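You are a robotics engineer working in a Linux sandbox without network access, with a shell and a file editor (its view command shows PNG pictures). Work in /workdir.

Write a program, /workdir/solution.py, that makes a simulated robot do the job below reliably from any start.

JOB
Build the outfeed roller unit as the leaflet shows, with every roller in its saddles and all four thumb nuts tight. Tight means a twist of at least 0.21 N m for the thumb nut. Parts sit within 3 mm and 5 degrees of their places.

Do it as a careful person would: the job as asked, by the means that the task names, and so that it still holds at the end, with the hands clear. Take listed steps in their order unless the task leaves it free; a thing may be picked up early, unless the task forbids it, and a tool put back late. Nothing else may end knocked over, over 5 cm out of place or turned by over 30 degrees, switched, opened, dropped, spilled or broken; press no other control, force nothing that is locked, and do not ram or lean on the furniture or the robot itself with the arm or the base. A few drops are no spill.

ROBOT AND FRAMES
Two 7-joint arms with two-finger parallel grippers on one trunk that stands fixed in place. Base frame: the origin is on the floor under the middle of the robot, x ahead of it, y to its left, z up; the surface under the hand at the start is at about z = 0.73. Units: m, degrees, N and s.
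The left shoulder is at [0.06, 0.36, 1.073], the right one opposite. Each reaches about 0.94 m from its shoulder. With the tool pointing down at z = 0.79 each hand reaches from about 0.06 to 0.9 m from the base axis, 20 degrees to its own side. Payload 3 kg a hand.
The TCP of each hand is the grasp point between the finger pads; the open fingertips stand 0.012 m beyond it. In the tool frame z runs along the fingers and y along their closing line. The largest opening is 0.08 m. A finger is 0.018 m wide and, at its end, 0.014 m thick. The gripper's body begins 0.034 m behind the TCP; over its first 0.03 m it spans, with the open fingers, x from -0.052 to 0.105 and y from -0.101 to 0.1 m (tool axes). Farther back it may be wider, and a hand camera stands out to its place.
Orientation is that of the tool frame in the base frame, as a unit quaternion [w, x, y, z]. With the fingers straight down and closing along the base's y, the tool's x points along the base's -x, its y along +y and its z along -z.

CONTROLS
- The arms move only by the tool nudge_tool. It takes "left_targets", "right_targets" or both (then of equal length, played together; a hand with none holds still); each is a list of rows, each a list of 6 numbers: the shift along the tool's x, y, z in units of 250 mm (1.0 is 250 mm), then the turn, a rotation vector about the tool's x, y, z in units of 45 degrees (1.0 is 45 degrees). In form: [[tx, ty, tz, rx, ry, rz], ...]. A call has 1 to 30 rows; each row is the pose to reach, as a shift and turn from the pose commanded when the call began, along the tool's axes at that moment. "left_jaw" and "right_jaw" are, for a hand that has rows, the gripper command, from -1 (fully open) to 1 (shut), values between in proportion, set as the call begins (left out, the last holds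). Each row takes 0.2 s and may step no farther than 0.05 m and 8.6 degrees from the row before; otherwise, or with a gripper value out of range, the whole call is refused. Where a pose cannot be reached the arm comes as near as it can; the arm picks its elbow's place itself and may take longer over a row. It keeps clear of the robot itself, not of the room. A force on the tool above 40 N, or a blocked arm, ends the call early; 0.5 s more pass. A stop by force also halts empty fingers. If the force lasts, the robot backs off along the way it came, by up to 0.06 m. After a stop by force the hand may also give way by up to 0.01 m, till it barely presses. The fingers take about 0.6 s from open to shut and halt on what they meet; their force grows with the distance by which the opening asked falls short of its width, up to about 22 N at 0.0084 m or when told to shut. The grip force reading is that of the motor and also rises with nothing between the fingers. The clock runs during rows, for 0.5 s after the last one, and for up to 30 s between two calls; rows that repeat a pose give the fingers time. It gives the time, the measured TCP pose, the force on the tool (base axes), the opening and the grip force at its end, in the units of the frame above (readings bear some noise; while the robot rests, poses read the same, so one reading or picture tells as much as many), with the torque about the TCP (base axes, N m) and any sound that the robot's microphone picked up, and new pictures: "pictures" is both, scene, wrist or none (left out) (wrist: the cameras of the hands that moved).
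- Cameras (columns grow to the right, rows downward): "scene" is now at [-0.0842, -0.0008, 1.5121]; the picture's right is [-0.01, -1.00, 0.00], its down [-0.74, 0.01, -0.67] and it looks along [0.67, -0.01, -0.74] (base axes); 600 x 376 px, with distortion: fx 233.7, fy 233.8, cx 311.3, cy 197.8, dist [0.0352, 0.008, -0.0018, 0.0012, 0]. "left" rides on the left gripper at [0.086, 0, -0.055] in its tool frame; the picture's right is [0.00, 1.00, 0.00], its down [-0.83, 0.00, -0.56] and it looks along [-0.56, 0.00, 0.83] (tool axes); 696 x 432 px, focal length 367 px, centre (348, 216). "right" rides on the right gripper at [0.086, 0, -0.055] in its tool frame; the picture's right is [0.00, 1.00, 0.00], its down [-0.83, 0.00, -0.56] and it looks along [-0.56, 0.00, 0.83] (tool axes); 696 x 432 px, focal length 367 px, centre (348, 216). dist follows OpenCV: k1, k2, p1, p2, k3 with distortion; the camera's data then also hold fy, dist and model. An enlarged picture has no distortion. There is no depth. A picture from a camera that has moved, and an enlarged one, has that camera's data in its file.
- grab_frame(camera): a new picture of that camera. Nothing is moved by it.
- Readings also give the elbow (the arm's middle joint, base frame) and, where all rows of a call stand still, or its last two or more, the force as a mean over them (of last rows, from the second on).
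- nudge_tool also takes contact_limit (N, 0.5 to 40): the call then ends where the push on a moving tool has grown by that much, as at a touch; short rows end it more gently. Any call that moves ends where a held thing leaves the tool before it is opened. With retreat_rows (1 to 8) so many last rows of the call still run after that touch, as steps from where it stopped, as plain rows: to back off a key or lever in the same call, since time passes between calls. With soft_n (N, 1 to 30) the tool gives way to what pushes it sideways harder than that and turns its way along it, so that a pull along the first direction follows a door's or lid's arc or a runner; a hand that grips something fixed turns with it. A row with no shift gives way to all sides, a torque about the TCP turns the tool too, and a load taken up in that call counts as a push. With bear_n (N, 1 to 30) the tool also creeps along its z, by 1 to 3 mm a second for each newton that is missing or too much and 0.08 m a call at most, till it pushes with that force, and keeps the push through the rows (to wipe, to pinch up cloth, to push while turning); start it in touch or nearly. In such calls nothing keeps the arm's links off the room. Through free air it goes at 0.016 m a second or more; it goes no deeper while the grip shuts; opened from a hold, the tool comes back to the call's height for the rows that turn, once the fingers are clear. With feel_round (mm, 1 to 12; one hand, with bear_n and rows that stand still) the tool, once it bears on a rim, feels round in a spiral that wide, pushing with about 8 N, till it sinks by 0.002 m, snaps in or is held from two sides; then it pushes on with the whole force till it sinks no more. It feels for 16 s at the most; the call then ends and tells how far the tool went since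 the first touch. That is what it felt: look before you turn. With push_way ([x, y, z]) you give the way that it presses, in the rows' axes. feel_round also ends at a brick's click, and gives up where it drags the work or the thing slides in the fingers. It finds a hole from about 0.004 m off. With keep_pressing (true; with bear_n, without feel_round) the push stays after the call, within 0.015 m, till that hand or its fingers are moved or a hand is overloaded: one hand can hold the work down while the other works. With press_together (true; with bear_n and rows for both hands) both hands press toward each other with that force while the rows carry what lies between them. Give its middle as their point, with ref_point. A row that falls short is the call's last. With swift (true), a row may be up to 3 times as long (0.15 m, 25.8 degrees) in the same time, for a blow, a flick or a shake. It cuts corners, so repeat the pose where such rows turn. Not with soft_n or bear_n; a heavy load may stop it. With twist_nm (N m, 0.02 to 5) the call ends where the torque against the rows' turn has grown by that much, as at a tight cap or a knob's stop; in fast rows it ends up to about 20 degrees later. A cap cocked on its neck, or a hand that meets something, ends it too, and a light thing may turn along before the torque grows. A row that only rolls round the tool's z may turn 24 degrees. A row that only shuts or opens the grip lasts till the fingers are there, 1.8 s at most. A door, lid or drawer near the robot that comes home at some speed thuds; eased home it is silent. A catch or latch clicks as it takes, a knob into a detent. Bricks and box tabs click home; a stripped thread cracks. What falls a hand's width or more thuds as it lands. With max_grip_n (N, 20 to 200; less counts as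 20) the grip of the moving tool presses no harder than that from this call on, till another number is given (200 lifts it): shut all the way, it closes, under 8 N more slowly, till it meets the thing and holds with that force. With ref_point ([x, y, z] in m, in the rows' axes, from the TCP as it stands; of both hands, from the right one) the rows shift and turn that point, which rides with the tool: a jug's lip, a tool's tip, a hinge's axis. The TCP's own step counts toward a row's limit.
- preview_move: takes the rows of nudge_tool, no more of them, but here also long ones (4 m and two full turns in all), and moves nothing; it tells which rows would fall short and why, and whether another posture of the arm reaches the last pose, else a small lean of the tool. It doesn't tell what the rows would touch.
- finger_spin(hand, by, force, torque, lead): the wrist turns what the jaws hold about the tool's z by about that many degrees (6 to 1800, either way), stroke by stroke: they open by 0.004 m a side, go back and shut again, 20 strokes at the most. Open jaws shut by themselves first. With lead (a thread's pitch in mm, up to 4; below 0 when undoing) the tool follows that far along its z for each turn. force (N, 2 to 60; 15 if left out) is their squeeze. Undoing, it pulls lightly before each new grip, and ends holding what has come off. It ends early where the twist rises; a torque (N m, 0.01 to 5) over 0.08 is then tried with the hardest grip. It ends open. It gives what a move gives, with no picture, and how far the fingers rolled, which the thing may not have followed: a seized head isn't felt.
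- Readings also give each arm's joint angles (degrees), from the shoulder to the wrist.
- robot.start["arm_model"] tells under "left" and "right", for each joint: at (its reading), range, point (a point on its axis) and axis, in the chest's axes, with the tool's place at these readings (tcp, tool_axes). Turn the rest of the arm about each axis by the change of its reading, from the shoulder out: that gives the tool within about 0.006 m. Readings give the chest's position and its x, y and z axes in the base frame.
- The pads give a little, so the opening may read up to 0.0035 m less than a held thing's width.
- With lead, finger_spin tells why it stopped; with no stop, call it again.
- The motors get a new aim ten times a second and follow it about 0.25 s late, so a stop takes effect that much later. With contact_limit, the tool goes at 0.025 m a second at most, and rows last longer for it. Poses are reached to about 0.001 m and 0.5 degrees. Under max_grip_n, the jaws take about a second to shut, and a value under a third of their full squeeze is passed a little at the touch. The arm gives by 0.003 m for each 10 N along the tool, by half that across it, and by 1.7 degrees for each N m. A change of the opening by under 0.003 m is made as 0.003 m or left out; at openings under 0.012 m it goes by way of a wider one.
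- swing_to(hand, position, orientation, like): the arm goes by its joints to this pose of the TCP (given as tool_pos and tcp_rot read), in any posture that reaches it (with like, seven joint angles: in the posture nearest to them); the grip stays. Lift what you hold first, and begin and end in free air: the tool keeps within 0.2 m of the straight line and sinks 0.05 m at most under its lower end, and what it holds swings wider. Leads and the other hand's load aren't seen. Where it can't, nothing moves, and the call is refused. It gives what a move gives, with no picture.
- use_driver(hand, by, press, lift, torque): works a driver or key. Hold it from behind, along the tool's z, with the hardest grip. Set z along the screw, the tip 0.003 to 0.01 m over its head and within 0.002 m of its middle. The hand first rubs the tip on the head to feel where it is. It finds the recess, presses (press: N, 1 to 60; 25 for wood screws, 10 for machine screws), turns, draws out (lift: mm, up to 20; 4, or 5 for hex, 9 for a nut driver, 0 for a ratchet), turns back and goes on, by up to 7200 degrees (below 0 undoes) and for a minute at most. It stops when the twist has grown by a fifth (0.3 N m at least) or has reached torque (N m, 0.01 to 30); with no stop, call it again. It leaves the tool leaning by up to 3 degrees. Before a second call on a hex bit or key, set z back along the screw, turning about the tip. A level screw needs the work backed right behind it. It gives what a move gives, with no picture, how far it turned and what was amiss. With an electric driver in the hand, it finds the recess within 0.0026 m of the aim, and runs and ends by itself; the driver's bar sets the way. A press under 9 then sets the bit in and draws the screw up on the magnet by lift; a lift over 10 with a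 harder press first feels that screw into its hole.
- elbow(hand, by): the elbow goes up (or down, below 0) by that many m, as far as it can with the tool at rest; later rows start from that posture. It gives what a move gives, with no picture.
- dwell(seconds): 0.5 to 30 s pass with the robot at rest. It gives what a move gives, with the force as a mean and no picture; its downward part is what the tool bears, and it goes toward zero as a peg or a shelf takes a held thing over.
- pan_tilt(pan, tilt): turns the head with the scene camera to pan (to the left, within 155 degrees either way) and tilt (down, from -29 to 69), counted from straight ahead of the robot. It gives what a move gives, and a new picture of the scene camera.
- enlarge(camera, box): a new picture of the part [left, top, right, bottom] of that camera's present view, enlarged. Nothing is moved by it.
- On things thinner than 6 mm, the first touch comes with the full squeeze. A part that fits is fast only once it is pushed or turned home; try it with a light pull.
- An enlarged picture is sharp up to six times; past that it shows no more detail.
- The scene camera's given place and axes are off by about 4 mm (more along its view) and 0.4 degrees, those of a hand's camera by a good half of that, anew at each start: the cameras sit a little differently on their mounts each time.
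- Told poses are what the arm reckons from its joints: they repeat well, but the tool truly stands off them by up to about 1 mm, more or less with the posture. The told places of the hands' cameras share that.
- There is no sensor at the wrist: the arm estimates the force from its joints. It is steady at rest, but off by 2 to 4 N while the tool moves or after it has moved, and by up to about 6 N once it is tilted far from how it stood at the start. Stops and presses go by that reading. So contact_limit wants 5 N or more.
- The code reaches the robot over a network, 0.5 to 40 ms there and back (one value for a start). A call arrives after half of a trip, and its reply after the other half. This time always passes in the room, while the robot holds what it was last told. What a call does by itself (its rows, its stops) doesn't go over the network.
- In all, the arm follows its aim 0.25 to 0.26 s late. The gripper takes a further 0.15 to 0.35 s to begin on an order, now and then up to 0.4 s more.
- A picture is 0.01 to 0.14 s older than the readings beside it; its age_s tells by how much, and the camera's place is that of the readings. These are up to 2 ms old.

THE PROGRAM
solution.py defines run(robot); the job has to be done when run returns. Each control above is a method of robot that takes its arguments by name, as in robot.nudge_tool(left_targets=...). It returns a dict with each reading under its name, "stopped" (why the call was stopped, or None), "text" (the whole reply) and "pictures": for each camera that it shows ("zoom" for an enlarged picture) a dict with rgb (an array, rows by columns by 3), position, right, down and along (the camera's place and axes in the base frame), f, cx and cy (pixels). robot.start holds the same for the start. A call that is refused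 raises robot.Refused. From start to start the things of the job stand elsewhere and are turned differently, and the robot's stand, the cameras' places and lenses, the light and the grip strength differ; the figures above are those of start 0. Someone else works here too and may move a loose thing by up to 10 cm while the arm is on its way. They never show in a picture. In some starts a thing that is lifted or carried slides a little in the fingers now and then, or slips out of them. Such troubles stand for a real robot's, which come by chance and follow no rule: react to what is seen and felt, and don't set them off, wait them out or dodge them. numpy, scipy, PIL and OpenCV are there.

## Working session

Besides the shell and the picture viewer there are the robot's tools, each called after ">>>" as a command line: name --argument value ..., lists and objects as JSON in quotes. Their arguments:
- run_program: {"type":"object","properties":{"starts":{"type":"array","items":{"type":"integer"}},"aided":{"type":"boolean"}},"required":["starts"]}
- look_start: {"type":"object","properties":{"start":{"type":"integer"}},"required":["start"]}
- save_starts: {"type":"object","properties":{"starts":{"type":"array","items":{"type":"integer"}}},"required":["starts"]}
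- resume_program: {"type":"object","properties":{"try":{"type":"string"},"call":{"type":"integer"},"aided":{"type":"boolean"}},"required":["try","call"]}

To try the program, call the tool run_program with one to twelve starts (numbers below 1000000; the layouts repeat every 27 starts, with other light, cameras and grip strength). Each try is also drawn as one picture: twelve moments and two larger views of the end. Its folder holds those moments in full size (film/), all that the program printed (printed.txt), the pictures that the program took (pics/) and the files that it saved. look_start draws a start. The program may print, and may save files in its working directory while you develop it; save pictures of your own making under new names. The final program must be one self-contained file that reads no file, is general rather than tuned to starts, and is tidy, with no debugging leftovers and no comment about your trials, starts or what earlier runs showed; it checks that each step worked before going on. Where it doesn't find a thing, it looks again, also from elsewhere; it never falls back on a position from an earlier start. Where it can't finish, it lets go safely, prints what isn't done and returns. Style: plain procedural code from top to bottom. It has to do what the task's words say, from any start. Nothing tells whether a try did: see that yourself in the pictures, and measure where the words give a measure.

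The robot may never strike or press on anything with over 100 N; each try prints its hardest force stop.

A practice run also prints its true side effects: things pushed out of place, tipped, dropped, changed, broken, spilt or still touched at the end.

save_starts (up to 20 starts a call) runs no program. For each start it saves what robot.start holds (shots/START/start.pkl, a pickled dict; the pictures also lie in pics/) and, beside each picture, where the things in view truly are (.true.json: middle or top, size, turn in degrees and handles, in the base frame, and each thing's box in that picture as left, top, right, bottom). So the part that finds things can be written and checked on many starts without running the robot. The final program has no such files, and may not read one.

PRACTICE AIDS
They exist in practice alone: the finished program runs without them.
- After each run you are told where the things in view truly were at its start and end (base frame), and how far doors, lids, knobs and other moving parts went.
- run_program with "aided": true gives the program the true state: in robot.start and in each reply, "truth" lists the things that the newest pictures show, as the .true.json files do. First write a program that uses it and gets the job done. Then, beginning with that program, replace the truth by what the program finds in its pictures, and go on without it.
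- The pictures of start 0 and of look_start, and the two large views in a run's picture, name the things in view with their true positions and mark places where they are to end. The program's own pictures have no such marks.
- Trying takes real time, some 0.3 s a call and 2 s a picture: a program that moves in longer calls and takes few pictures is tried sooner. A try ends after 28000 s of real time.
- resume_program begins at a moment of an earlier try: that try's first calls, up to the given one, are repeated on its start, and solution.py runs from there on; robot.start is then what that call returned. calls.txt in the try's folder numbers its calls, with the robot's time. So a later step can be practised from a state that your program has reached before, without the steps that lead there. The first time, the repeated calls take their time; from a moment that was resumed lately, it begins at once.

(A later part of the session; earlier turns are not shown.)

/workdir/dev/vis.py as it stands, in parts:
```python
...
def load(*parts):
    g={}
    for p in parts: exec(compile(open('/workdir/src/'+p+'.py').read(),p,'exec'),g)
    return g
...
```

```bash
cd /workdir && cat src/d_*.py src/e_*.py
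```

```text
# ---------------------------------------------------------------- fitting shapes to pictures

def camera_pose(picture):
    axes = np.array([picture["right"], picture["down"], picture["along"]]).T
    return frame(picture["position"], Rotation.from_matrix(axes).as_matrix())


def make_view(picture, correction=np.eye(4)):
    """A picture with its camera's pose, and a pyramid of its logarithm, in which shadows keep their contrast."""
    pose = camera_pose(picture) @ correction
    levels = [np.log(picture["rgb"].astype(np.float32) + 15)]
    for _ in range(4):
        levels.append(cv2.pyrDown(levels[-1]))
    return Record(levels=levels, pose=pose, eye=pose[:3, 3], focal=picture["f"],
                  centre=np.array([picture["cx"], picture["cy"]]) - 0.5, open=np.ones(levels[0].shape[:2], np.uint8))


def masked_view(view, bodies):
    """The view without what these convex bodies, given by their corners, cover."""
    mask = view.open.copy()
    for corners in bodies:
        cv2.fillConvexPoly(mask, cv2.convexHull(project(view, corners)[0].astype(np.int32)), 0)
    return Record(**{**vars(view), "open": mask})


def moved_view(view, change):
    pose = change @ view.pose
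    return Record(**{**vars(view), "pose": pose, "eye": pose[:3, 3]})


def project(view, points):
    """Pixels and depths of points."""
    local = (points - view.eye) @ view.pose[:3, :3]
    depth = np.maximum(local[..., 2], 0.005)
    return local[..., :2] / depth[..., None] * view.focal + view.centre, depth


def in_sight(view, pixels):
    height, width = view.open.shape
    inside = np.all((pixels > 3) & (pixels < (width - 4, height - 4)), axis=-1)
    columns, rows = np.where(inside[..., None], pixels, 0).astype(int).T
    return inside & (view.open[rows, columns].T > 0)


def hidden(solids, points, eye):
    """Tells which points lie behind the solids, seen from the eye."""
    behind = np.zeros(np.broadcast_shapes(points.shape, eye.shape)[:-1], bool)
    for solid in solids:
        normals = solid.normals.astype(np.float32)
        room = (solid.offsets - 0.4 * MM).astype(np.float32)[:, None] - normals @ np.swapaxes(points, -1, -2).astype(np.float32)
        rate = normals @ np.swapaxes(eye - points, -1, -2).astype(np.float32) + 1e-12
        meet = room / rate
        behind |= np.where(rate < 0, meet, 0).max(-2).clip(0) < np.where(rate > 0, meet, 1).min(-2)
    return behind


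def visible_edges(model, poses, eye):
    """Edge points and directions of a shape at several poses, and which of them face the eye."""
    local_eye = apply(inverse(poses), eye[None])
    points = [np.broadcast_to(model.points, (len(poses),) + model.points.shape)]
    tangents = [model.tangents]
    for solid in (solid for solid in model.solids if solid.radius):
        away = local_eye - solid.start
        away = away - (away @ solid.axis)[..., None] * solid.axis
        ratio = np.minimum(solid.radius / np.linalg.norm(away, axis=-1, keepdims=True), 1)
        count = max(2, round(np.linalg.norm(solid.end - solid.start) / model.spacing))
        spine = solid.start + np.outer((np.arange(count) + 0.5) / count, solid.end - solid.start)
        for side in (-1, 1):
            out = unit(away) * ratio + side * np.cross(solid.axis, unit(away)) * np.sqrt(1 - ratio ** 2)
            points.append(spine + solid.radius * out)
            tangents.append(np.tile(solid.axis, (count, 1)))
    points, tangents = np.concatenate(points, axis=1), np.concatenate(tangents)
    world, along = apply(poses, points), tangents @ np.swapaxes(poses[:, :3, :3], 1, 2)
    across_view = np.linalg.norm(np.cross(along, unit(world - eye)), axis=-1) > 0.25
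    return world, along, across_view & ~hidden(model.solids, points, local_eye)


def match_edges(view, model, pose, reach, screens=()):
    """Looks to both sides of each edge point for the picture's edge. Gives the points, the normals of the
    planes in which they are seen, how far they lie off these planes, the edges' strengths (0 to 1), and which
    of them run along the shape."""
    points, tangents, seen = (a[0] for a in visible_edges(model, pose[None], view.eye))
    seen &= in_sight(view, project(view, points)[0])
    for other in screens:
        back = inverse(other.pose)
        seen &= ~hidden(other.model.solids, apply(back, points), apply(back, view.eye[None]))
    points, tangents = points[seen], tangents[seen]
    if not len(points):
        return points, points, np.zeros(0), np.zeros(0), np.zeros(0, bool)
    pixels, depth = project(view, points)
    ahead = project(view, points + tangents * MM)[0] - pixels
    along = unit(ahead)
    across = along[:, ::-1] * (-1, 1)
    step = np.maximum(reach * view.focal / depth / 7, 0.7)
    stride = np.maximum(np.linalg.norm(ahead, axis=1) * min(model.spacing / MM, 3) / 6, 0.7)
    level = int(np.clip(np.log2(np.median(step) * 1.2), 0, 4))
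    offsets = np.arange(-9, 10)
    spots = (pixels[:, None, None] + (across * step[:, None])[:, None, None] * offsets[:, None, None]
             + (along * stride[:, None])[:, None, None] * np.arange(-2, 3)[:, None]) / 2 ** level
    strips = cv2.remap(view.levels[level], spots.reshape(len(points), -1, 2).astype(np.float32), None,
                       cv2.INTER_LINEAR, borderMode=cv2.BORDER_REPLICATE).reshape(len(points), 19, 5, 3)
    slopes = strips[:, 2:] - strips[:, :-2]
    clean = np.maximum(np.linalg.norm(slopes.mean(2), axis=-1) - 0.7 * np.linalg.norm(slopes.std(2), axis=-1), 0)
    light = np.exp(strips).mean(2)
    contrast = np.linalg.norm(light[:, 2:] - light[:, :-2], axis=-1)
    before, middle, after = contrast[:, :-2], contrast[:, 1:-1], contrast[:, 2:]
    peaks = (middle >= before) & (middle > after)
    strength = peaks * clean[:, 1:-1] / (clean[:, 1:-1] + 0.08)
    where = offsets[2:-2] + np.clip((after - before) / (2 * (2 * middle - before - after) + 1e-9), -0.5, 0.5)
    misses = where * (step * depth / view.focal)[:, None]
    wide = np.maximum(reach, 2 * depth / view.focal)[:, None]
    best = np.arange(len(points)), np.argmax(strength * clean[:, 1:-1] ** 0.25 * np.exp(-(misses / wide) ** 2), axis=1)
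    found = pixels + across * (where[best] * step)[:, None]
    rays = np.c_[(found - view.centre) / view.focal, np.ones(len(found))] @ view.pose[:3, :3].T
    normals = unit(np.cross(rays, tangents))
    return points, normals, np.sum(normals * (points - view.eye), axis=1), strength[best], abs(tangents @ pose[:3, 0]) > 0.9


def gather_edges(views, model, pose, reach, screens=()):
    return [np.concatenate(a) for a in zip(*(match_edges(view, model, pose, reach, screens) for view in views))]


def fit(views, model, pose, reaches=(3, 2, 1.2, 0.8), trust=(20, 20, 20, 30, 30, 30), prior=None, screens=()):
    """Moves a shape till its edges lie on those of the pictures. Reaches are in mm; trust is how far (mm, then
    degrees, in the base's axes) the pose is expected to be from the prior. Neighbouring edge points err alike, so a
    view counts as a dozen of them at most."""
    prior = pose if prior is None else prior
    stiffness = 1 / np.r_[np.multiply(trust[:3], MM), np.radians(trust[3:])] ** 2
    for reach in np.multiply(reaches, MM):
        points, normals, misses, strength, _ = gather_edges(views, model, pose, reach, screens)
        slopes = np.c_[normals, np.cross(points - pose[:3, 3], normals)]
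        drift = np.r_[pose[:3, 3] - prior[:3, 3], Rotation.from_matrix(pose[:3, :3] @ prior[:3, :3].T).as_rotvec()]
        change, worth = np.zeros(6), strength ** 2 / max(np.sum(strength ** 2) / (12 * len(views)), 1) / (0.5 * reach) ** 2
        for tolerance in np.array([1, 0.6, 0.4, 0.35]) * reach:
            weights = worth / (1 + ((misses + slopes @ change) / tolerance) ** 2) ** 2
            change = -np.linalg.solve(slopes.T * weights @ slopes + np.diag(stiffness),
                                      slopes.T @ (weights * misses) + stiffness * drift)
        pose = frame(pose[:3, 3] + change[:3], rotation_by(change[3:]) @ pose[:3, :3])
    return pose


def support(views, model, pose, screens=(), tolerance=0.6 * MM, ends=True):
    """How well the pictures bear out a shape at a pose, from 0 to 1. Of a long one, the ends weigh as much as the sides."""
    _, _, misses, strength, lengthwise = gather_edges(views, model, pose, 1.5 * tolerance, screens)
    agreement = strength * np.exp(-0.5 * (misses / tolerance) ** 2)
    if model.size[0] < 0.1 or not ends:
        return agreement.sum() / max(len(agreement), 15)
    return np.sqrt(np.prod([agreement[group].sum() / max(group.sum(), 6) for group in (lengthwise, ~lengthwise)]))


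def best_fit(views, model, starts, screens=(), tolerance=0.6 * MM, **how):
    """Fits a shape from several starts; gives the best fit as a thing. Screens are things that may hide it."""
    points = apply(starts[0], model.points[::4])
    screens = [other for other in screens if inside(other.model, apply(inverse(other.pose), points), 0.025).any()]
    poses = [fit(views, model, start, screens=screens, **how) for start in starts]
    supports = [support(views, model, pose, screens, tolerance) for pose in poses]
    return Record(model=model, pose=poses[np.argmax(supports)], support=max(supports), seat=None, tries=0, tight=False)


# ---------------------------------------------------------------- finding the parts

TABLE = 0.73
CELL = 2.5 * MM
CORNER = np.array([0.25, -0.75])
CELLS = (330, 600)
BINS = 12


def pixel_size(view, place):
    return np.linalg.norm(place - view.eye) / view.focal


def level_for(view, place, size):
    """The level of a view's pyramid whose pixels come nearest to that size at that place."""
    return int(np.clip(np.log2(size / pixel_size(view, place)) + 0.5, 0, 4))


def from_above(view, image, height):
    """A picture (at any level of its pyramid) laid on the level grid at that height, and where it is valid."""
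    lens = np.array([[view.focal, 0, view.centre[0]], [0, view.focal, view.centre[1]], [0, 0, 1]])
    mapping = lens @ view.pose[:3, :3].T @ np.c_[Y * CELL, X * CELL, np.r_[CORNER, height] - view.eye]
    scale = 2.0 ** np.round(np.log2(image.shape[1] / view.open.shape[1]))
    laid = cv2.warpPerspective(image, np.diag([scale, scale, 1]) @ mapping, CELLS[::-1],
                               flags=cv2.INTER_LINEAR | cv2.WARP_INVERSE_MAP, borderMode=cv2.BORDER_REPLICATE)
    valid = cv2.warpPerspective(view.open, mapping, CELLS[::-1], flags=cv2.INTER_NEAREST | cv2.WARP_INVERSE_MAP)
    near = cv2.circle(np.zeros(CELLS, np.uint8), tuple(((view.eye[:2] - CORNER) / CELL)[::-1].astype(int).tolist()),
                      int(1.6 * (view.eye[2] - height) / CELL), 1, -1)
    return laid, cv2.erode(valid & near, np.ones((3, 3)))


def directed_edges(image):
    """For each direction of edge (counted from the rows' way towards the columns'), its strength from 0 to 1."""
    down, right = (cv2.Sobel(image, cv2.CV_32F, *order, scale=0.25) for order in ((0, 1), (1, 0)))
    dd, rr, dr = (cv2.GaussianBlur(cv2.transform(product, np.ones((1, 3))), (3, 3), 0.6)
                  for product in (down * down, right * right, down * right))
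    slopes = [np.sqrt(np.maximum(dd * np.float32(s * s) + rr * np.float32(c * c) - dr * np.float32(2 * s * c), 0))
              for s, c in ((np.sin(a), np.cos(a)) for a in np.arange(BINS) * np.pi / BINS)]
    clean = np.maximum(np.array(slopes) - 1.5 * np.roll(slopes, BINS // 2, axis=0), 0)
    return clean / (clean + 0.12)


def direction_bin(along):
    return np.round(np.arctan2(along[..., 1], along[..., 0]) / np.pi * BINS).astype(int) % BINS


def best_peaks(scores, apart, count):
    """The cells of the highest local maxima."""
    rows, columns = np.nonzero((scores >= cv2.dilate(scores, np.ones((apart, apart)))) & (scores > 0))
    order = np.argsort(-scores[rows, columns])[:count]
    return list(zip(rows[order], columns[order]))


def plan_of(views, height, tint):
    """Seen from above: the edges that the views agree on at that height, and last where they show a tint."""
    total, count = np.zeros((BINS + 1,) + CELLS, np.float32), np.zeros(CELLS, np.float32)
    for view in views:
        laid, valid = from_above(view, view.levels[level_for(view, np.r_[view.eye[:2], height], 0.7 * CELL)], height)
        left, top, wide, high = cv2.boundingRect(valid)
        part = slice(top, top + high), slice(left, left + wide)
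        if min(wide, high) > 4:
            layers = [cv2.dilate(edges, np.ones((2, 2))) for edges in directed_edges(laid[part])]
            total[(...,) + part] += np.array(layers + [np.clip(laid[part] @ np.float32(tint), 0, 1)]) * valid[part]
            count += valid
    return np.pad((255 * total / (count + 0.2)).astype(np.uint8), ((0, 0), (80, 80), (80, 80)))


def outline_seeds(views, model):
    """Poses at which a long part's outline lies on edges and its middle has its tint, the likeliest first."""
    flat = shape("outline", model.solids, model.outline, 10)
    outline, tangents = flat.points, flat.tangents
    spine = np.outer(np.linspace(-0.48, 0.48, len(outline) // 2), X * model.size[0])
    best, choice = np.zeros(CELLS, np.float32), np.zeros(CELLS + (2,))
    for height in TABLE - model.corners[:, 2].min() + np.array([0, 9, 18, 27]) * MM:
        plan = plan_of(views, height + outline[0, 2], model.tint)
        for yaw in np.arange(0, 180, 0.7 / model.size[0]):
            cells = np.round(np.r_[outline, spine] @ turn(Z, yaw).T / CELL).astype(int) + 80
            layers = np.r_[direction_bin(tangents @ turn(Z, yaw).T), [BINS] * len(spine)]
            score = np.zeros(CELLS, np.uint16)
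            for (row, column, _), layer in zip(cells, layers):
                score += plan[layer, row:row + CELLS[0], column:column + CELLS[1]]
            better = score > best
            best[better], choice[better] = score[better], (height, yaw)
    return [frame(np.r_[CORNER + np.multiply(cell, CELL), choice[cell][0]], turn(Z, choice[cell][1]))
            for cell in best_peaks(best, 9, 6 + 6 * model.count)]


def tint_seeds(views, model, maps, top):
    """Places just over a surface at which several views show a compact patch of a small part's tint, the likeliest first."""
    patches = []
    for view in views:
        below = np.r_[view.eye[:2], TABLE]
        level = level_for(view, below, 2 * MM)
        size = model.size[0] / pixel_size(view, below) / 2 ** level
        tint = cv2.GaussianBlur(view.levels[level] @ np.float32(model.tint), (0, 0), size / 10)
        around = np.sort([np.roll(tint, np.round(1.1 * size * out[:2]).astype(int), (0, 1)) for out in spokes(Z, 16)], axis=0)
        stands_out = np.clip(tint - (around[9] + around[13]) / 2, 0, None)
        patches.append(cv2.GaussianBlur(stands_out / (stands_out + 0.4), (0, 0), size / 5))
    heights, scores = TABLE + np.arange(0.008, top, 0.006), []
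    lowest, highest = (cv2.resize(level, CELLS[::-1], interpolation=cv2.INTER_NEAREST) for level in (maps.fine, maps.coarse))
    for height in heights:
        laid, valid = (np.array(a) for a in zip(*(from_above(v, patch, height) for v, patch in zip(views, patches))))
        seen = laid * valid
        score = np.sort(seen, axis=0)[-2] + seen.sum(0) / (valid.sum(0, dtype=np.float32) + 0.5)
        scores.append(score * (height > lowest) * (height < highest + 0.024))
    return [frame(np.r_[CORNER + np.multiply(cell, CELL), heights[np.argmax([score[cell] for score in scores])]])
            for cell in best_peaks(np.max(scores, axis=0), 7, 12 + 5 * model.count)]


def seeing(views, model, pose, count):
    """The views that show a part best."""
    shares = [in_sight(view, project(view, apply(pose, model.corners))[0]).mean() for view in views]
    order = np.argsort([pixel_size(view, pose[:3, 3]) / (share + 0.01) for view, share in zip(views, shares)])
    return [views[i] for i in order[:count] if shares[i] >= (0.25 if model.outline else 0.9)]


def likely_poses(views, model, seed):
    """Tries a part in all its rests around a seed; gives the poses whose edges the views show best."""
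    poses, scores, place = seed @ frame(rotation=model.rests), 0, seed[:3, 3]
    shifts = grid(*[np.arange(-reach, reach + 0.1, 2.5) * MM for reach in model.doubt]) @ seed[:3, :3].T
    for view in views:
        level = level_for(view, place, (1.6 if model.outline else 0.9) * MM)
        points, tangents, seen = visible_edges(model, poses, view.eye)
        pixels = project(view, points)[0]
        seen &= in_sight(view, pixels)
        if not seen.any(axis=1).all():
            continue
        directions = direction_bin((project(view, points + tangents * MM)[0] - pixels)[..., ::-1])[seen]
        spots = np.round(pixels[seen] / 2 ** level).astype(int)
        moves = np.round((project(view, place + shifts)[0] - project(view, place)[0]) / 2 ** level).astype(int)
        low = spots.min(0) + moves.min(0) - 2
        wide, high = (spots.max(0) + moves.max(0) + 3 - low).tolist()
        window = cv2.warpAffine(view.levels[level], np.c_[np.eye(2), -low], (wide, high), borderMode=cv2.BORDER_REPLICATE)
        strength = np.array([cv2.GaussianBlur(cv2.dilate(edges, np.ones((2, 2))), (3, 3), 0) for edges in directed_edges(window)])
        moves, back = np.unique(moves @ (1, wide), return_inverse=True)
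        index = directions * wide * high + (spots - low) @ (1, wide)
        sums = np.add.reduceat(strength.ravel()[index[:, None] + moves], np.r_[0, np.cumsum(seen.sum(1))[:-1]])
        scores = scores + (sums / (seen.sum(1, keepdims=True) + 10))[:, back]
    return [shifted(poses[i], shifts[scores[i].argmax()]) for i in np.argsort(-scores.max(1))[:6]] if np.ndim(scores) else []


def identify(views, model, seed, screens):
    """The thing that fits best near a seed, whichever way it lies; None where the views don't show that place."""
    views = seeing(views, model, seed, 4)
    starts = likely_poses(views, model, seed)
    if len(views) < 2 or not starts:
        return None
    rough = best_fit(views, model, starts, screens, reaches=(3, 2, 1.2))
    if not model.outline and rough.support > 0.35 and distance(rough.pose, seed) > 4 * MM:
        starts = likely_poses(views, model, frame(rough.pose[:3, 3], seed[:3, :3]))
        rough = best_fit(views, model, starts + [rough.pose], screens, reaches=(3, 2, 1.2))
    return best_fit(views, model, [rough.pose], screens, reaches=(1.2, 0.8, 0.6))


def has_tint(views, thing):
    """Tells whether a long part shows its colour along its middle."""
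    if not thing.model.outline or not any(thing.model.tint):
        return True
    spine, tints = apply(thing.pose, np.outer(np.linspace(-0.48, 0.48, 40), X * thing.model.size[0])), []
    for view in views:
        pixels = project(view, spine)[0]
        columns, rows = pixels[in_sight(view, pixels)].astype(int).T
        tints += list(view.levels[0][rows, columns] @ thing.model.tint)
    return len(tints) > 0 and np.median(tints) > -0.1
```

```bash
cd /workdir && cat dev/trace.py dev/brief.py dev/rl.py dev/mk.py dev/ed.py; ls dev runs | head -100
```

```text
import pickle, time, traceback
np.set_printoptions(precision=1, suppress=True, linewidth=200)
S = Record(calls=0, pics=3, job=None, truth=[], states={}, t0=time.time())
MODELS = {m.name: m for m in (*PARTS, BASE, MAT, RACK, STICKS, LEAFLET)}
def say(*a): print('[%d c%d p%d]' % (S.job.readings['t'] if S.job else 0, S.calls, S.pics), *a, flush=True)
class Proxy:
    def __init__(s, r): s.r = r; s.start = r.start; s.Refused = r.Refused
    def __getattr__(s, n):
        f = getattr(s.r, n)
        def call(**k):
            r = f(**k); S.calls += 1; S.pics += len(r.get('pictures') or {})
            if r.get('pictures') and r.get('truth'): S.truth = r['truth']
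            if r.get('stopped'): say('   STOP', n, r['stopped'][:150])
            if 'sound' in r['text'].lower() or 'thud' in r['text']: say('   SOUND', [l for l in r['text'].splitlines() if 'sound' in l.lower() or 'thud' in l])
            if n in ('elbow', 'swing_to'): say('   ' + n, k['hand'], np.round(r[k['hand'] + '_joint angles']).astype(int))
            if n == 'finger_spin': say('   spin', r.get('fingers rolled'), r.get('strokes'))
            return r
        return call
def wrap(name, after=None, before=None):
    f = globals()[name]
    def w(*a, **k):
        c = before(*a, **k) if before else None
        r = f(*a, **k)
        if after: after(r, c, *a, **k)
        return r
    globals()[name] = w
def mm(v): return np.round(np.asarray(v) * 1e3, 1)
def rv(R): return np.round(Rotation.from_matrix(R).as_rotvec(degrees=True), 1)
def terr(part):
    T = [t for t in S.truth if part.model.name.split()[-1] in t['name']]
    if not T: return ''
    e = min((part.pose[:3, 3] - t['centre'] for t in T), key=np.linalg.norm)
    return 'terr %s' % mm(e) if np.linalg.norm(e) < .03 else 'terr -'
def pack(job):
    d = {k: v for k, v in vars(job).items() if k not in ('robot', 'things', 'base', 'shots', 'lenses', 'readings', 'load')}
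    d['things'] = [{**vars(t), 'model': t.model.name} for t in job.things]
    d['lenses'] = {h: {**vars(l), 'levels': None, 'open': cv2.imencode('.png', l.open)[1]} for h, l in job.lenses.items()}
    return pickle.dumps(d)
def unpack(robot, blob):
    d = pickle.loads(blob)
    job = Record(**d); job.robot = robot; job.readings = dict(robot.start); job.load = None; job.shots = {h: [] for h in HANDS}
    job.things = [Record(**{**t, 'model': MODELS[t['model']]}) for t in d['things']]; job.base = things_of(job, BASE)[0]
    job.lenses = {h: Record(**{**l, 'open': cv2.imdecode(l['open'], 0)}) for h, l in d['lenses'].items()}
    return job
def b_fit(job, part):
    S.states[S.calls] = pack(job)
    say('==', part.model.name, 'try', part.tries, 'at', mm(part.pose[:3, 3]).astype(int), 'up', part.pose[2, :3].round(1), 'real %.0f' % (time.time() - S.t0))
wrap('fit_part', before=b_fit)
wrap('park', before=lambda job, h: setattr(S, 'job', job))
wrap('plan_grip', lambda p, c, job, part, hands: (p is None or len(hands) == 1) and say(' grip', None if p is None else '%s c%.1f w%.0f+%.0f lean %.0f held %s' % (p.hand, p.cost, p.width * 1e3, (p.opening - p.width) * 1e3, lean_of(p.pose), mm(p.held[:3, 3]))))
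wrap('find_again', lambda r, c, job, v, part, *a: say(' found', r, 'seat', part.seat, 'sup %.2f' % support(v, part.model, part.pose, others_than(job, part)), 'moved', mm((part.pose - c)[:3, 3]), terr(part)), lambda job, v, part, *a: part.pose)
wrap('measure_load', lambda r, c, job, h, v: say('  load', r, 'w%.1f' % (opening(job, h) * 1e3), 'sup %.2f' % support([in_tool_frame(v)], job.load.model, job.load.held, (), .3 * MM), 'd', mm((job.load.held - c)[:3, 3]), rv(job.load.held[:3, :3] @ c[:3, :3].T)), lambda job, h, v: job.load.held)
wrap('measure_unit', lambda r, c, job, v: say('  unit', r, mm((job.base.pose - c)[:3, 3]), np.round(Rotation.from_matrix(job.base.pose[:3, :3] @ c[:3, :3].T).as_rotvec(degrees=True), 2).tolist()), lambda job, v: job.base.pose)
def a_move(r, c, job, h, *g, **k):
    p = tool_pose(job, h); e = mm((p - g[-1])[:3, 3])
    if not r or abs(e).max() > 1.5 or angle_of(p[:3, :3].T @ g[-1][:3, :3]) > 1: say('   move', h, r, 'err', e, rv(p[:3, :3] @ g[-1][:3, :3].T), 'goal', mm(g[-1][:3, 3]).astype(int), 'lean %.0f' % lean_of(g[-1]), job.readings[h + '_joint angles'])
wrap('move', a_move)
for n in ('insert', 'take', 'set_down', 'tighten', 'search'): wrap(n, lambda r, c, job, *a, n=n: say(' ' + n, r))
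wrap('survey', lambda r, c, job, *a: say('survey', r, [(m.name[:3], [int(100 * t.support) for t in things_of(job, m)]) for m in MODELS.values()]))
wrap('add_part', lambda r, c, job, f, l: c < len(job.things) and S.states and say(' added', f.model.name, mm(f.pose[:3, 3]).astype(int), '%.2f' % f.support, terr(f)), lambda job, f, l: len(job.things))
S.log = []
def tag(v, c, job, h): v.n = S.pics
wrap('snap', tag)
def pv(v): return {**vars(v), 'levels': None, 'open': cv2.imencode('.png', v.open)[1]}
def pt(ts): return [{**vars(t), 'model': t.model.name} for t in ts]
wrap('measure_unit', before=lambda job, vs: S.log.append(('unit', [pv(v) for v in vs], pt(job.things), S.truth, job.load and job.load.model.name, job.hand)))
wrap('measure_load', before=lambda job, h, v: S.log.append(('load', [pv(v)], pt(job.things), S.truth, pt([job.load])[0], h)))
wrap('find_again', before=lambda job, vs, part, *a: S.log.append(('again', [pv(v) for v in vs], pt(job.things), S.truth, job.things.index(part), job.hand)))
RESUME = None
STOP_AT = None
plain_fit_all = fit_all
def fit_all(job, model): return model.name != STOP_AT and plain_fit_all(job, model)
plain_run = run
def run(robot):
    robot = Proxy(robot)
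    if RESUME:
        import base64
        S.calls = RESUME[0]; S.job = unpack(robot, base64.b64decode(RESUME[1]))
        globals().update(new_job=lambda r: S.job, overview=lambda job: None, calibrate=lambda *a: None)
        real = survey
        def first(job, *a):
            globals()['survey'] = real
            return True
        globals()['survey'] = first
    try: plain_run(robot)
    except Exception: print(traceback.format_exc())
    pickle.dump(S.states, open('states.pkl', 'wb')); pickle.dump(S.log, open('log.pkl', 'wb'))
    say('END real %.0f' % (time.time() - S.t0))
    print(' ' * 3000)
import sys,re
for run in sys.argv[1:]:
    out=[];cur=None
    for l in open(f'/workdir/runs/{run}/printed.txt'):
        l=l.rstrip()
        if not l: continue
        m=re.match(r'\[(\d+) c(\d+) p(\d+)\] +(.*)',l)
        if not m: out.append('\n'+l[:200]); continue
        t,c,p,s=m.groups()
        if s.startswith('=='):
            k=re.match(r'== (.*) try (\d+) at \[(.*?)\] up \[(.*?)\]',s); u=[float(x) for x in k[4].split()]
            out.append('\nc%s %s%s (%s)%s'%(c,k[1].split()[-1][:3],'#'+k[2] if k[2]!='0' else '',','.join(k[3].split()),'' if u[2]>.9 else ' u%.1f'%u[2]))
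        elif s.startswith('grip None'): out.append(' NOGRIP')
        elif s.startswith('grip'): k=s.split(); out.append(' %s %s %s l%s'%(k[1][0],k[2],k[3],k[5]))
        elif s.startswith('found False'): out.append(' LOST:p'+p)
        elif s.startswith('found True seat') and 'None' not in s: out.append(' S'+s.split()[3])
        elif s.startswith('take None'): out.append(' notake:p'+p)
        elif s.startswith('load False'): out.append(' load!%s:p%s'%(s.split()[2],p))
        elif s.startswith('unit False'): out.append(' unit!:p'+p)
        elif s.startswith('insert False'): out.append(' noins:p'+p)
        elif s.startswith('set_down'): out.append(' down')
        elif s.startswith('search'): out.append(' searched')
        elif s.startswith('added'): out.append(' +%s%s'%(s.split(' [')[0].split()[-1][:3],'?' if 'terr -' in s else ''))
        elif s.startswith('spin'): out.append(' sp%s'%s.split()[1].split('.')[0])
        elif s.startswith('move') and ' False' in s:
            e=[float(x) for x in re.search(r'err \[(.*?)\]',s)[1].split()]
            if max(map(abs,e))>3: out.append(' e(%d,%d,%d)'%tuple(map(round,e)))
        elif s.startswith('STOP') and 'changed by as much' not in s and 'finger_spin' not in s: out.append(' STOP['+s[5:70]+']')
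        elif s.startswith('SOUND'): out.append(' '+s[:60])
        elif s.startswith('swing'): out.append(' sw')
        elif s.startswith('survey'): out.append('\n'+re.sub(r"[',()]",'',s)[:170])
        elif s.startswith('END'): out.append('\n'+s)
    txt=''.join(out).split('\n'); res=[]; n=0
    for l in txt:
        if re.fullmatch(r'c\d+ \w+ \([-\d,]+\)( sw)*( [lr] c[\d.]+ w[\d+]+ l\d+)( sw)*( S\d| sp\d+| sw)+',l): n+=1; continue
        res.append(l)
    print('##',run,'(%d plain)'%n,'\n'.join(res))
import sys; sys.path.insert(0,'/workdir/dev')
from d10 import *
import cv2
np.set_printoptions(precision=2,suppress=True,linewidth=200)
MODELS = {m.name: m for m in (*PARTS, BASE, MAT, RACK, STICKS, LEAFLET)}
def state(run,call):
    st=pickle.load(open(f'/workdir/runs/{run}/states.pkl','rb')); k=max([c for c in st if c<=call] or [min(st)]); d=pickle.loads(st[k])
    job=Record(**d); job.load=None; job.readings={h+'_grip_width':.08 for h in HANDS}
    job.things=[Record(**{**t,'model':MODELS[t['model']]}) for t in d['things']]; job.base=things_of(job,BASE)[0]
    job.lenses={h:Record(**{**l,'open':cv2.imdecode(l['open'],0)}) for h,l in d['lenses'].items()}
    return job
def pics(run): return sorted((int(os.path.basename(f).split('_')[0]),f[:-4]) for f in glob.glob(f'/workdir/runs/{run}/pics/*.png'))
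def getview(job,run,n,w=.08):
    f=pics(run)[n-1][1]; h=f.split('_')[-1]; job.readings[h+'_grip_width']=w
    p=loadpic(f); v=tool_view(job,h,p); v.rgb=p['rgb']; v.hand=h; return v
def crop(v,things,at,half=70,scale=4,gamma=.6,mask=True):
    im=(255*(v.rgb/255.)**gamma).astype(np.uint8)
    if mask: im=np.where(v.open[...,None]>0,im,im//2+np.uint8([0,0,50]))
    im=cv2.resize(im,None,fx=scale,fy=scale,interpolation=cv2.INTER_CUBIC)
    for (m,p),col in zip(things,[(255,0,0),(0,255,0),(0,255,255)]*9): im=draw(g,v,[(m,p)],im,scale,col)
    c=project(v,np.asarray(at))[0]; x,y=(np.clip(c,half,np.array(v.open.shape[::-1])-half)*scale).astype(int); h=half*scale
    return im[y-h:y+h,x-h:x+h]
def mm(v): return np.round(np.asarray(v)*1e3,1)
def rv(R): return np.round(Rotation.from_matrix(R).as_rotvec(degrees=True),2)
def logview(run,pv):
    f=pics(run)[pv['n']-1][1]; p=loadpic(f); v=make_view(p); vars(v).update({k:x for k,x in pv.items() if k not in('levels','open')}); v.open=cv2.imdecode(pv['open'],0); v.rgb=p['rgb']; return v
def logthings(ts): return [Record(**{**t,'model':MODELS[t['model']]}) for t in ts]
def loadlog(run): return pickle.load(open(f'/workdir/runs/{run}/log.pkl','rb'))
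def full(v,things,scale=1.3,gamma=.6):
    im=(255*(v.rgb/255.)**gamma).astype(np.uint8); im=cv2.resize(im,None,fx=scale,fy=scale,interpolation=cv2.INTER_CUBIC)
    for (m,p),col in zip(things,[(255,0,0),(0,255,0),(0,255,255)]*19): im=draw(g,v,[(m,p)],im,scale,col)
    return im
def save(ims,cols=2,name='a'):
    ims=list(ims)+[np.zeros_like(ims[0])]*(-len(ims)%cols)
    cv2.imwrite(f'/workdir/v/{name}.png',np.vstack([np.hstack(ims[i:i+cols]) for i in range(0,len(ims),cols)])[...,::-1])
import sys,glob,pickle,base64
src=''.join(open(f).read() for f in sorted(glob.glob('/workdir/src/*.py')))
if sys.argv[1:]!=['final']:
    tr=open('/workdir/dev/trace.py').read()
    if len(sys.argv)>2:
        st=pickle.load(open(f'/workdir/runs/{sys.argv[1]}/states.pkl','rb')); c=int(sys.argv[2])
        tr=tr.replace('RESUME = None','RESUME = (%d, %r)'%(c,base64.b64encode(st[c]).decode()))
    import os
    if os.environ.get('STOP'): tr=tr.replace('STOP_AT = None','STOP_AT = %r'%os.environ['STOP'])
    src+=tr
compile(src,'s','exec'); open('/workdir/solution.py','w').write(src)
def sub(f,old,new):
    f='/workdir/src/'+f.removesuffix('.py')+'.py' if '/' not in f else f
    s=open(f).read(); assert old in s,(f,old[:60]); open(f,'w').write(s.replace(old,new))
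def span(f,a,b,new):
    f='/workdir/src/'+f.removesuffix('.py')+'.py' if '/' not in f else f
    s=open(f).read(); i=s.index(a); j=s.index(b,i) if b else len(s); open(f,'w').write(s[:i]+new+s[j:])
dev:
again.py
brief.py
bundle.py
cams.pkl
d10.py
ed.py
exp1.py
exp2.py
exp3.py
exp4.py
exp5.py
job0.pkl
job1.pkl
job10.pkl
job12.pkl
job13.pkl
job2.pkl
job3.pkl
job5.pkl
job6.pkl
job7.pkl
job8.pkl
job9.pkl
lib0.py
lib1.py
log.sh
meas1.py
meas2.py
meas3.py
meas4.py
meas5.py
meas6.py
meas7.py
mk.py
mont.py
rl.py
src_012
t1.py
t_plan.py
t_seeds.py
t_seeds2.py
t_survey.py
t_vis.py
tile.py
trace.py
vis.py

runs:
002_start0
003_start0
004_start0
005_start0
005_start1
005_start2
005_start3
005_start5
005_start6
006_start0
006_start1
006_start10
006_start11
006_start12
006_start2
006_start3
006_start4
006_start5
006_start6
006_start8
006_start9
007_start0
008_start0
009_start0
010_start0
010_start1
010_start10
010_start12
010_start13
010_start2
010_start3
010_start5
010_start6
010_start7
010_start8
010_start9
011_start0
011_start1
011_start8
012_start0
012_start1
012_start2
012_start8
013_start0
014_start2
014_start3
015_start1
015_start2
015_start3
015_start8
```

```bash
cd /workdir && python3 dev/brief.py 015_start1 015_start8 | sed -E 's/( e\([-0-9,]+\)){2,} sw/ STUCK/g' | cut -c1-260
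```

```text
## 015_start1 (13 plain) 
survey True [sid [74 72] sad [65 72 76 70 75 73 69 74] rol [73 66 70 60] kee [80 77] thu [72 69 73 66] bas [76] mat [78] rol [74] sti [89] lea [66]]
c117 sad (350,-14,742) u0.0 STUCK e(1,-7,29) r c17.3 w16+25 l30 STUCK STUCK e(1,-14,40) notake:p79
c146 sad#1 (350,-15,742) u0.0 STUCK STUCK STUCK e(1,-17,35) r c17.5 w16+25 l30 STUCK e(-1,0,8) notake:p81
c182 sad (765,57,737) u0.0 STUCK l c27.3 w24+25 l10 noins:p84 down
c226 sad (355,-137,737) u0.0 l c17.6 w24+11 l45 noins:p97 down
c313 sad (598,-212,749) r c6.3 w16+11 l1 e(1,0,10) S6
c339 sad#1 (578,46,766) u-0.0 l c18.2 w24+25 l33 noins:p136 e(1,0,4) down
c361 sad#1 (521,-152,750) r c4.6 w16+25 l1 e(0,1,11) S5
c388 sad#2 (351,-16,741) u-0.0 r c17.9 w16+25 l39 STUCK e(4,-312,185) e(4,-309,185) notake:p150
c407 sad#3 (350,-15,741) u-0.0 STUCK STUCK STUCK e(2,-4,26) r c17.7 w16+25 l31 STUCK noins:p153 STUCK STUCK STUCK down
c475 sad#2 (555,4,768) l c5.0 w16+25 l0 noins:p158 down
c494 sad#3 (554,25,768) r c4.6 w16+25 l1 S0 +sad searched
c531 sad (348,-18,741) u-0.0 r c17.1 w16+25 l31 STUCK noins:p177 STUCK STUCK down
c572 sad#1 (349,-5,819) u-0.1 notake:p181
c578 sad#2 (343,-9,830) u0.0 notake:p183
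c582 sad#3 (357,-10,819) u-0.5 r c22.3 w16+25 l26 notake:p185 +sad searched
c605 sad (350,-17,741) u0.0 STUCK e(1,-4,23) r c17.5 w16+25 l30 STUCK e(-1,0,24) e(-1,0,-16) notake:p193
c629 sad#1 (351,-17,741) u-0.0 STUCK STUCK STUCK STUCK e(2,-10,31) r c17.7 w16+25 l30 STUCK STUCK e(2,-13,40) notake:p195
c673 sad#2 (351,-17,741) u-0.0 STUCK STUCK STUCK r c17.9 w16+25 l30 STUCK noins:p198 STUCK STUCK STUCK down
c737 sad#3 (364,-12,807) u-0.5 notake:p202 +sad searched
c754 sad (352,-17,741) u0.0 STUCK e(4,-16,34) r c17.8 w16+25 l31 STUCK STUCK e(0,-10,37) notake:p210
c783 sad#1 (353,-18,741) u-0.0 STUCK STUCK STUCK r c17.2 w16+25 l30 STUCK e(-1,0,18) e(-1,0,-22) notake:p212
c815 sad#2 (352,-17,741) u0.0 STUCK STUCK STUCK r c17.6 w16+25 l30 STUCK noins:p215 STUCK STUCK down
c876 sad#3 (355,-7,821) u-0.4 l c23.9 w24+25 l30 notake:p219 +sad searched
c905 sad (353,-18,742) u0.0 r c13.9 w16+25 l13 noins:p227 down
c922 sad#1 (419,-28,750) u0.0 l c15.8 w16+25 l45 noins:p232 down
c942 sad#2 (548,-129,750) l c5.0 w16+25 l0 S1
c1094 nut (644,-205,746) r c2.6 w29+25 l4 noins:p295 down
c1152 nut (709,-133,745) r c2.6 w29+25 l1 sp1180 STUCK S1 sp983 S1
c1192 nut (749,-197,740) u0.8 r c10.5 w29+25 l15 noins:p320 down
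c1212 nut#1 (433,-98,746) l c2.8 w29+25 l1 sp1040 STUCK
c1243 nut#1 (563,-193,746) l c2.5 w29+25 l1 e(0,0,13) e(0,0,13) e(0,0,12) e(0,0,12) e(0,0,12) e(1,0,12) noins:p346 down
c1292 nut#2 (492,188,809) S3 notake:p350
c1296 nut#2 (421,150,747) l c10.3 w29+25 l6 noins:p353 down
c1313 nut#3 (429,-127,746) l c3.3 w29+25 l1 sp1030 S2 sp1140 S2 sp289 S2 sp1123 S3
The roller unit is built and its thumb nuts are tight.
END real 1826
## 015_start8 (12 plain) 
survey True [sid [62 70] sad [65 66 68 65 64 71 61] rol [63 65 66 60] kee [71 70] thu [62 69 63 62] bas [62] mat [74] rol [74] sti [89] lea [67]]
c115 sad (674,-463,741) u0.0 r c28.8 w22+25 l6 notake:p75
c146 sad (504,-268,749) r c2.9 w24+25 l7 e(0,0,9) S4
c193 sad (617,-303,750) r c2.6 w24+25 l1 e(0,0,9) S5
c261 sad#1 (673,-461,751) u-0.1 notake:p129
c265 sad#2 (682,-454,768) u-0.8 r c29.2 w24+25 l31 notake:p131
c275 sad#3 (679,-450,774) u-0.9 notake:p133 +sad searched
c291 sad (583,-474,742) u0.0 r c15.4 w16+25 l31 noins:p142 down
c308 sad#1 (530,-245,750) r c5.6 w16+25 l1 e(0,0,10) e(0,1,10) S7 +sad searched
c513 str (610,-406,752) r c2.2 w22+25 l0 e(1,0,6) S0
c542 str (610,-351,753) r c2.3 w22+25 l1 e(0,0,5) e(0,0,4) e(0,0,4) S1
c616 nut (541,-457,736) r c3.0 w29+17 l1 sp1100 STUCK S1 sp1020 STUCK S1 sp329 S1
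c668 nut (802,-297,738) r c10.2 w29+25 l2 noins:p299 down
c685 nut (805,-216,739) r c10.2 w29+25 l3 noins:p304 down
c705 nut#1 (487,-250,747) r c2.5 w29+25 l2 sp1150 S0 sp1010 S0 sp11 S0
c747 nut#1 (505,223,747) r c3.0 w29+25 l6 noins:p321 down
c765 nut#2 (526,235,746) r c3.5 w29+25 l2 noins:p326 down
c783 nut#3 (503,230,746) l c2.8 w29+25 l2 sp1050 S2 sp1140 S2 sp266 S2
The roller unit is built and its thumb nuts are tight.
END real 1437
```

```bash
cd /workdir && awk '/c117 /,/c182 /' runs/015_start1/printed.txt | cut -c1-220 | head -50; sed -n '118,130p' runs/015_start1/calls.txt | cut -c1-200
```

```text
[158 c117 p77]   unit True [0.1 0.1 0.2] [-0.01, 0.0, -0.04]
[158 c117 p77]  found True seat 0 sup 0.78 moved [-0.4  0.5 -0. ] terr [-0.6 -0.1  0.3]
[158 c117 p77] == saddle try 0 at [350 -14 742] up [-1. -0.  0.] real 245
[167 c119 p77]    elbow right [109  24 -50 144 -45  14 116]
[172 c122 p78]    elbow right [-18 -41  -7 159  -5  62 -21]
[179 c123 p78]    move right False err [ 0.  -5.2 26.1] [-0.2  0.2 -0.1] goal [346 -14 789] lean 29 [-23.1, -98.7, 107.5, 145.6, 100.0, 60.0, 22.2]
[179 c124 p78]    elbow right [-23 -99 108 146 100  60  22]
[180 c125 p78]    move right False err [  -4.   480.5 -223.1] [ -1.3 -29.   -9.7] goal [ 350 -500 1050] lean 0 [-23.0, -98.1, 105.9, 146.2, 98.5, 60.5, 21.8]
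[180 c126 p78]    elbow right [-23 -98 106 146  99  60  22]
[182 c127 p78]    move right False err [  -4.   480.5 -223.2] [ -1.3 -29.   -9.7] goal [ 350 -500 1050] lean 0 [-23.0, -98.1, 105.9, 146.2, 98.6, 60.5, 21.8]
[182 c128 p78]    elbow right [-23 -98 106 146  99  60  22]
[183 c129 p78]    swing_to right [-25 -41   0 159   0  62 -26]
[191 c130 p78]    move right False err [ 0.6 -7.3 29.1] [-0.   0.4 -0.4] goal [346 -14 789] lean 29 [-23.1, -98.9, 107.1, 146.0, 100.0, 60.6, 22.1]
[191 c131 p78]    elbow right [-23 -99 107 146 100  60  22]
[192 c132 p79]  found True seat None sup 0.78 moved [-0.1 -0.8  0.2] terr [-0.8 -0.5  0.5]
[192 c132 p79]  grip right c17.3 w16+25 lean 30 held [ 0.  -0.   5.5]
[195 c133 p79]    move right False err [  -3.   478.8 -231.2] [ -1.  -28.6 -10. ] goal [ 350 -500 1050] lean 0 [-23.1, -98.7, 107.1, 146.1, 100.2, 60.5, 21.8]
[195 c134 p79]    elbow right [-23 -99 107 146 100  60  22]
[197 c135 p79]    move right False err [  -3.   478.8 -231.2] [ -1.  -28.6 -10. ] goal [ 350 -500 1050] lean 0 [-23.1, -98.7, 107.1, 146.1, 100.2, 60.5, 21.8]
[197 c136 p79]    elbow right [-23 -99 107 146 100  60  22]
[198 c137 p79]    swing_to right [-26 -41   0 159   0  62 -26]
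[207 c138 p79]    move right False err [  2.7 -20.5  46.3] [-0.1  1.4  0.1] goal [347 -15 777] lean 30 [-23.3, -98.5, 106.5, 147.4, 98.9, 61.7, 20.0]
[207 c139 p79]    elbow right [-23 -98 106 147  99  62  20]
[208 c140 p79]    move right False err [   0.   465.1 -215.8] [ -2.4 -28.3  -9.3] goal [ 350 -500 1050] lean 0 [-23.1, -98.7, 104.9, 147.9, 98.0, 62.8, 19.6]
[208 c141 p79]    elbow right [-23 -99 105 148  98  63  20]
[210 c142 p79]    move right False err [   0.1  464.9 -215.9] [ -2.4 -28.3  -9.4] goal [ 350 -500 1050] lean 0 [-23.1, -98.7, 104.9, 147.9, 98.0, 62.8, 19.6]
[210 c143 p79]    elbow right [-23 -99 105 148  98  63  20]
[211 c144 p79]    swing_to right [-26 -41   0 159   0  62 -26]
[219 c145 p79]    move right False err [  1.4 -14.5  39.8] [-0.4  0.6 -0.1] goal [347 -15 777] lean 30 [-23.3, -98.8, 107.5, 146.3, 98.7, 60.6, 21.5]
[219 c146 p79]    elbow right [-23 -99 108 146  99  60  21]
[220 c146 p79]  take None
[220 c146 p79] == saddle try 1 at [350 -15 742] up [-1. -0.  0.] real 275
[225 c147 p79]    move right False err [  -1.1  471.1 -233.1] [ -2.7 -28.9  -9.5] goal [ 350 -500 1050] lean 0 [-23.3, -98.7, 107.5, 146.3, 98.9, 60.5, 21.3]
[225 c148 p79]    elbow right [-23 -99 108 146  99  60  21]
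[226 c149 p79]    move right False err [  -1.1  471.1 -233.1] [ -2.7 -28.9  -9.5] goal [ 350 -500 1050] lean 0 [-23.3, -98.7, 107.5, 146.3, 98.9, 60.5, 21.3]
[226 c150 p79]    elbow right [-23 -99 108 146  99  60  21]
[227 c151 p79]    swing_to right [-26 -41   0 159   0  62 -26]
[236 c152 p79]    move right False err [  0.6 -49.3  19.5] [-0.1  3.   0.6] goal [332  33 824] lean 30 [-21.7, -98.6, 102.0, 146.7, 94.6, 65.9, 22.0]
[236 c153 p79]    elbow right [-22 -98 102 147  95  66  22]
[238 c154 p79]    move right False err [ -16.6  484.3 -205.7] [ -2.5 -26.6  -8.8] goal [ 350 -500 1050] lean 0 [-21.7, -98.5, 102.0, 146.8, 94.6, 65.8, 21.8]
[238 c155 p79]    elbow right [-22 -98 102 147  95  66  22]
[239 c156 p79]    move right False err [ -16.6  484.2 -205.7] [ -2.5 -26.6  -8.8] goal [ 350 -500 1050] lean 0 [-21.7, -98.5, 102.0, 146.8, 94.6, 65.8, 21.8]
[239 c157 p79]    elbow right [-22 -98 102 147  95  66  22]
[240 c158 p79]    swing_to right [-26 -41   0 159   0  62 -26]
[249 c160 p79]    elbow right [107  23 -48 143 -45  16 116]
[254 c162 p80]    move right True err [-1.2 -1.  -2.2] [ 0.2 -0.3  0.1] goal [ 350 -500 1050] lean 0 [45.1, -80.6, -56.1, 153.6, -55.3, 95.3, 23.2]
[254 c163 p80]    elbow right [-22 -41  -4 159  -2  61 -24]
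[261 c164 p80]    move right False err [  2.2 -15.7  31.3] [-0.5  1.1  0. ] goal [347 -15 787] lean 30 [-23.6, -98.7, 107.0, 146.4, 98.5, 61.2, 21.0]
[261 c165 p80]    elbow right [-24 -99 107 146  99  61  21]
[262 c166 p80]    move right False err [  -0.6  469.7 -231.3] [ -2.9 -28.4  -9.5] goal [ 350 -500 1050] lean 0 [-23.6, -98.6, 107.0, 146.4, 98.6, 61.2, 20.9]
118 167.3 s nudge_tool
119 168.3 s elbow
120 168.3 s grab_frame
121 172.2 s nudge_tool
122 174.4 s elbow
123 179.4 s nudge_tool
124 180.2 s elbow
125 180.9 s nudge_tool
126 181.8 s elbow
127 182.5 s nudge_tool
128 183.3 s elbow
129 187.2 s swing_to
130 191.8 s nudge_tool
```

```bash
cd /workdir && ls runs/015_start1 runs/015_start1/film; grep -l preview dev/*.py; grep -n -i "preview" -A6 runs/00[2-4]_start0/printed.txt | cut -c1-400 | head -60
```

```text
runs/015_start1:
calls.txt
film
film.png
log.pkl
pics
printed.txt
solution.py
states.pkl

runs/015_start1/film:
00_0s.png
01_52s.png
02_153s.png
03_254s.png
04_406s.png
05_630s.png
06_959s.png
07_1184s.png
08_1467s.png
09_1817s.png
10_2364s.png
11_2825s.png
dev/exp2.py
```

```bash
cd /workdir && grep -n -B3 -A6 preview dev/exp2.py | cut -c1-200; grep -h -i -E "short|reach" runs/003_start0/printed.txt runs/002_start0/printed.txt | cut -c1-300 | head -8; cat py; python3 -c "
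import pickle,numpy as np
s=pickle.load(open('shots/0/start.pkl','rb'))
for h in ('left','right'):
    m=s['arm_model'][h]
    for k,v in m.items(): print(h,k,np.round(v,3).tolist())
"
```

```text
7-    ok=move(job,h,*g,**kw); m=tool_pose(job,h); r=job.readings
8-    print(h,ok,r['t'],'err',np.round((m-g[-1])[:3,3]*1e3,1),np.round(Rotation.from_matrix(m[:3,:3]@g[-1][:3,:3].T).as_rotvec(degrees=True),2),'w',r[h+'_grip_width'],'F',r[h+'_contact_force'],r[h+'_j
9-def prev(job,h,*goals):
10:    r=job.robot.preview_move(**{h+'_targets':rows_to(job,h,goals)}); print({k:v for k,v in r.items()})
11-def pnp(job,h,a,b,w0,w1,entry,name,off=(0,0,0),z=.87):
12-    up=lambda p:shifted(p,(0,0,z-p[2,3]))
13-    go(job,h,up(a),width=w0); go(job,h,shifted(a,(0,0,.02)),pictures='wrist'); go(job,h,a,contact_limit=8)
14-    print('grip',set_jaws(job,h,0,pictures='wrist'))
15-    b=shifted(b,off)
16-    go(job,h,up(a),pictures='wrist'); go(job,h,up(b),shifted(b,(0,0,entry+.004)),pictures='wrist')
#!/bin/bash
PYTHONPATH=/workdir/dev:$PYTHONPATH exec python3 "$@"
left at [5.18, -8.93, 4.92, 137.65, 1.06, 51.25, 9.49]
left range [[-164.0, 164.0], [-99.0, 99.0], [-164.0, 164.0], [6.0, 174.0], [-164.0, 164.0], [-33.0, 179.0], [-209.0, 119.0]]
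left point [[0.06, 0.36, 0.0], [0.06, 0.36, 0.0], [0.011, 0.364, 0.312], [0.091, 0.35, 0.325], [0.438, 0.291, 0.149], [0.438, 0.291, 0.149], [0.524, 0.277, 0.042]]
left axis [[0.0, 0.0, -1.0], [0.09, 0.996, 0.0], [0.155, -0.014, -0.988], [0.174, 0.985, 0.013], [-0.769, 0.128, 0.626], [0.163, 0.987, -0.001], [0.0, 0.001, 1.0]]Traceback (most recent call last):
  File "<string>", line 6, in <module>
    for k,v in m.items(): print(h,k,np.round(v,3).tolist())
                                    ~~~~~~~~^^^^^
    return _wrapfunc(a, 'round', decimals=decimals, out=out)
    return _wrapit(obj, method, *args, **kwds)
    result = getattr(arr, method)(*args, **kwds)
numpy._core._exceptions._UFuncOutputCastingError: Cannot cast ufunc 'multiply' output from dtype('float64') to dtype('bool') with casting rule 'same_kind'
```

```bash
cd /workdir && python3 -c "
import pickle,numpy as np
s=pickle.load(open('shots/0/start.pkl','rb'))
for h in ('left','right'):
    m=s['arm_model'][h]
    for k,v in m.items():
        if h=='right' or k not in('at','range','point','axis'): print(h,k,v)
"; grep -h -E "falls|fall short|posture" runs/00*/printed.txt | cut -c1-500 | head -5
```

```text
left slides [False, False, False, False, False, False, False]
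left tcp [0.5243, 0.2766, -0.0581]
left tool_axes [[-1.0, -0.0021, 0.0001], [-0.0021, 1.0, -0.0012], [-0.0001, -0.0012, -1.0]]
right at [12.23, 13.14, 4.92, 103.95, -1.25, 63.0, 17.58]
right range [[-164.0, 164.0], [-99.0, 99.0], [-164.0, 164.0], [6.0, 174.0], [-164.0, 164.0], [-33.0, 179.0], [-209.0, 119.0]]
right point [[0.06, -0.36, 0.0], [0.06, -0.36, 0.0], [0.1302, -0.3448, 0.3077], [0.207, -0.3209, 0.289], [0.5693, -0.2079, 0.1879], [0.5693, -0.2079, 0.1879], [0.6531, -0.1813, 0.0808]]
right axis [[0.0, 0.0, 1.0], [-0.2118, 0.9773, 0.0], [0.2223, 0.0482, 0.9738], [-0.2927, 0.956, 0.0195], [0.849, 0.2692, -0.4547], [-0.3023, 0.9532, 0.0001], [-0.0008, -0.0002, -1.0]]
right slides [False, False, False, False, False, False, False]
right tcp [0.653, -0.1813, -0.0192]
right tool_axes [[-1.0, -0.0002, 0.0008], [-0.0002, 1.0, -0.0002], [-0.0008, -0.0002, -1.0]]
{'stopped': None, 'text': 'right hand would fall short: row 1, 2 (row 1: the arm is stretched; short by 0.067 m and 17.0 degrees; no clear posture reaches the last pose from here)', 'right hand would fall short': 'row 1, 2 (row 1: the arm is stretched; short by 0.067 m and 17.0 degrees; no clear posture reaches the last pose from here)', 'truth': [{'name': 'side rail', 'centre': [0.531, 0.06, 0.756], 'size': [0.288, 0.026, 0.034], 'yaw': -90.0, 'tilt': 0, 'foot_top_z': [0.739, 0.773]}, {'name': 
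```

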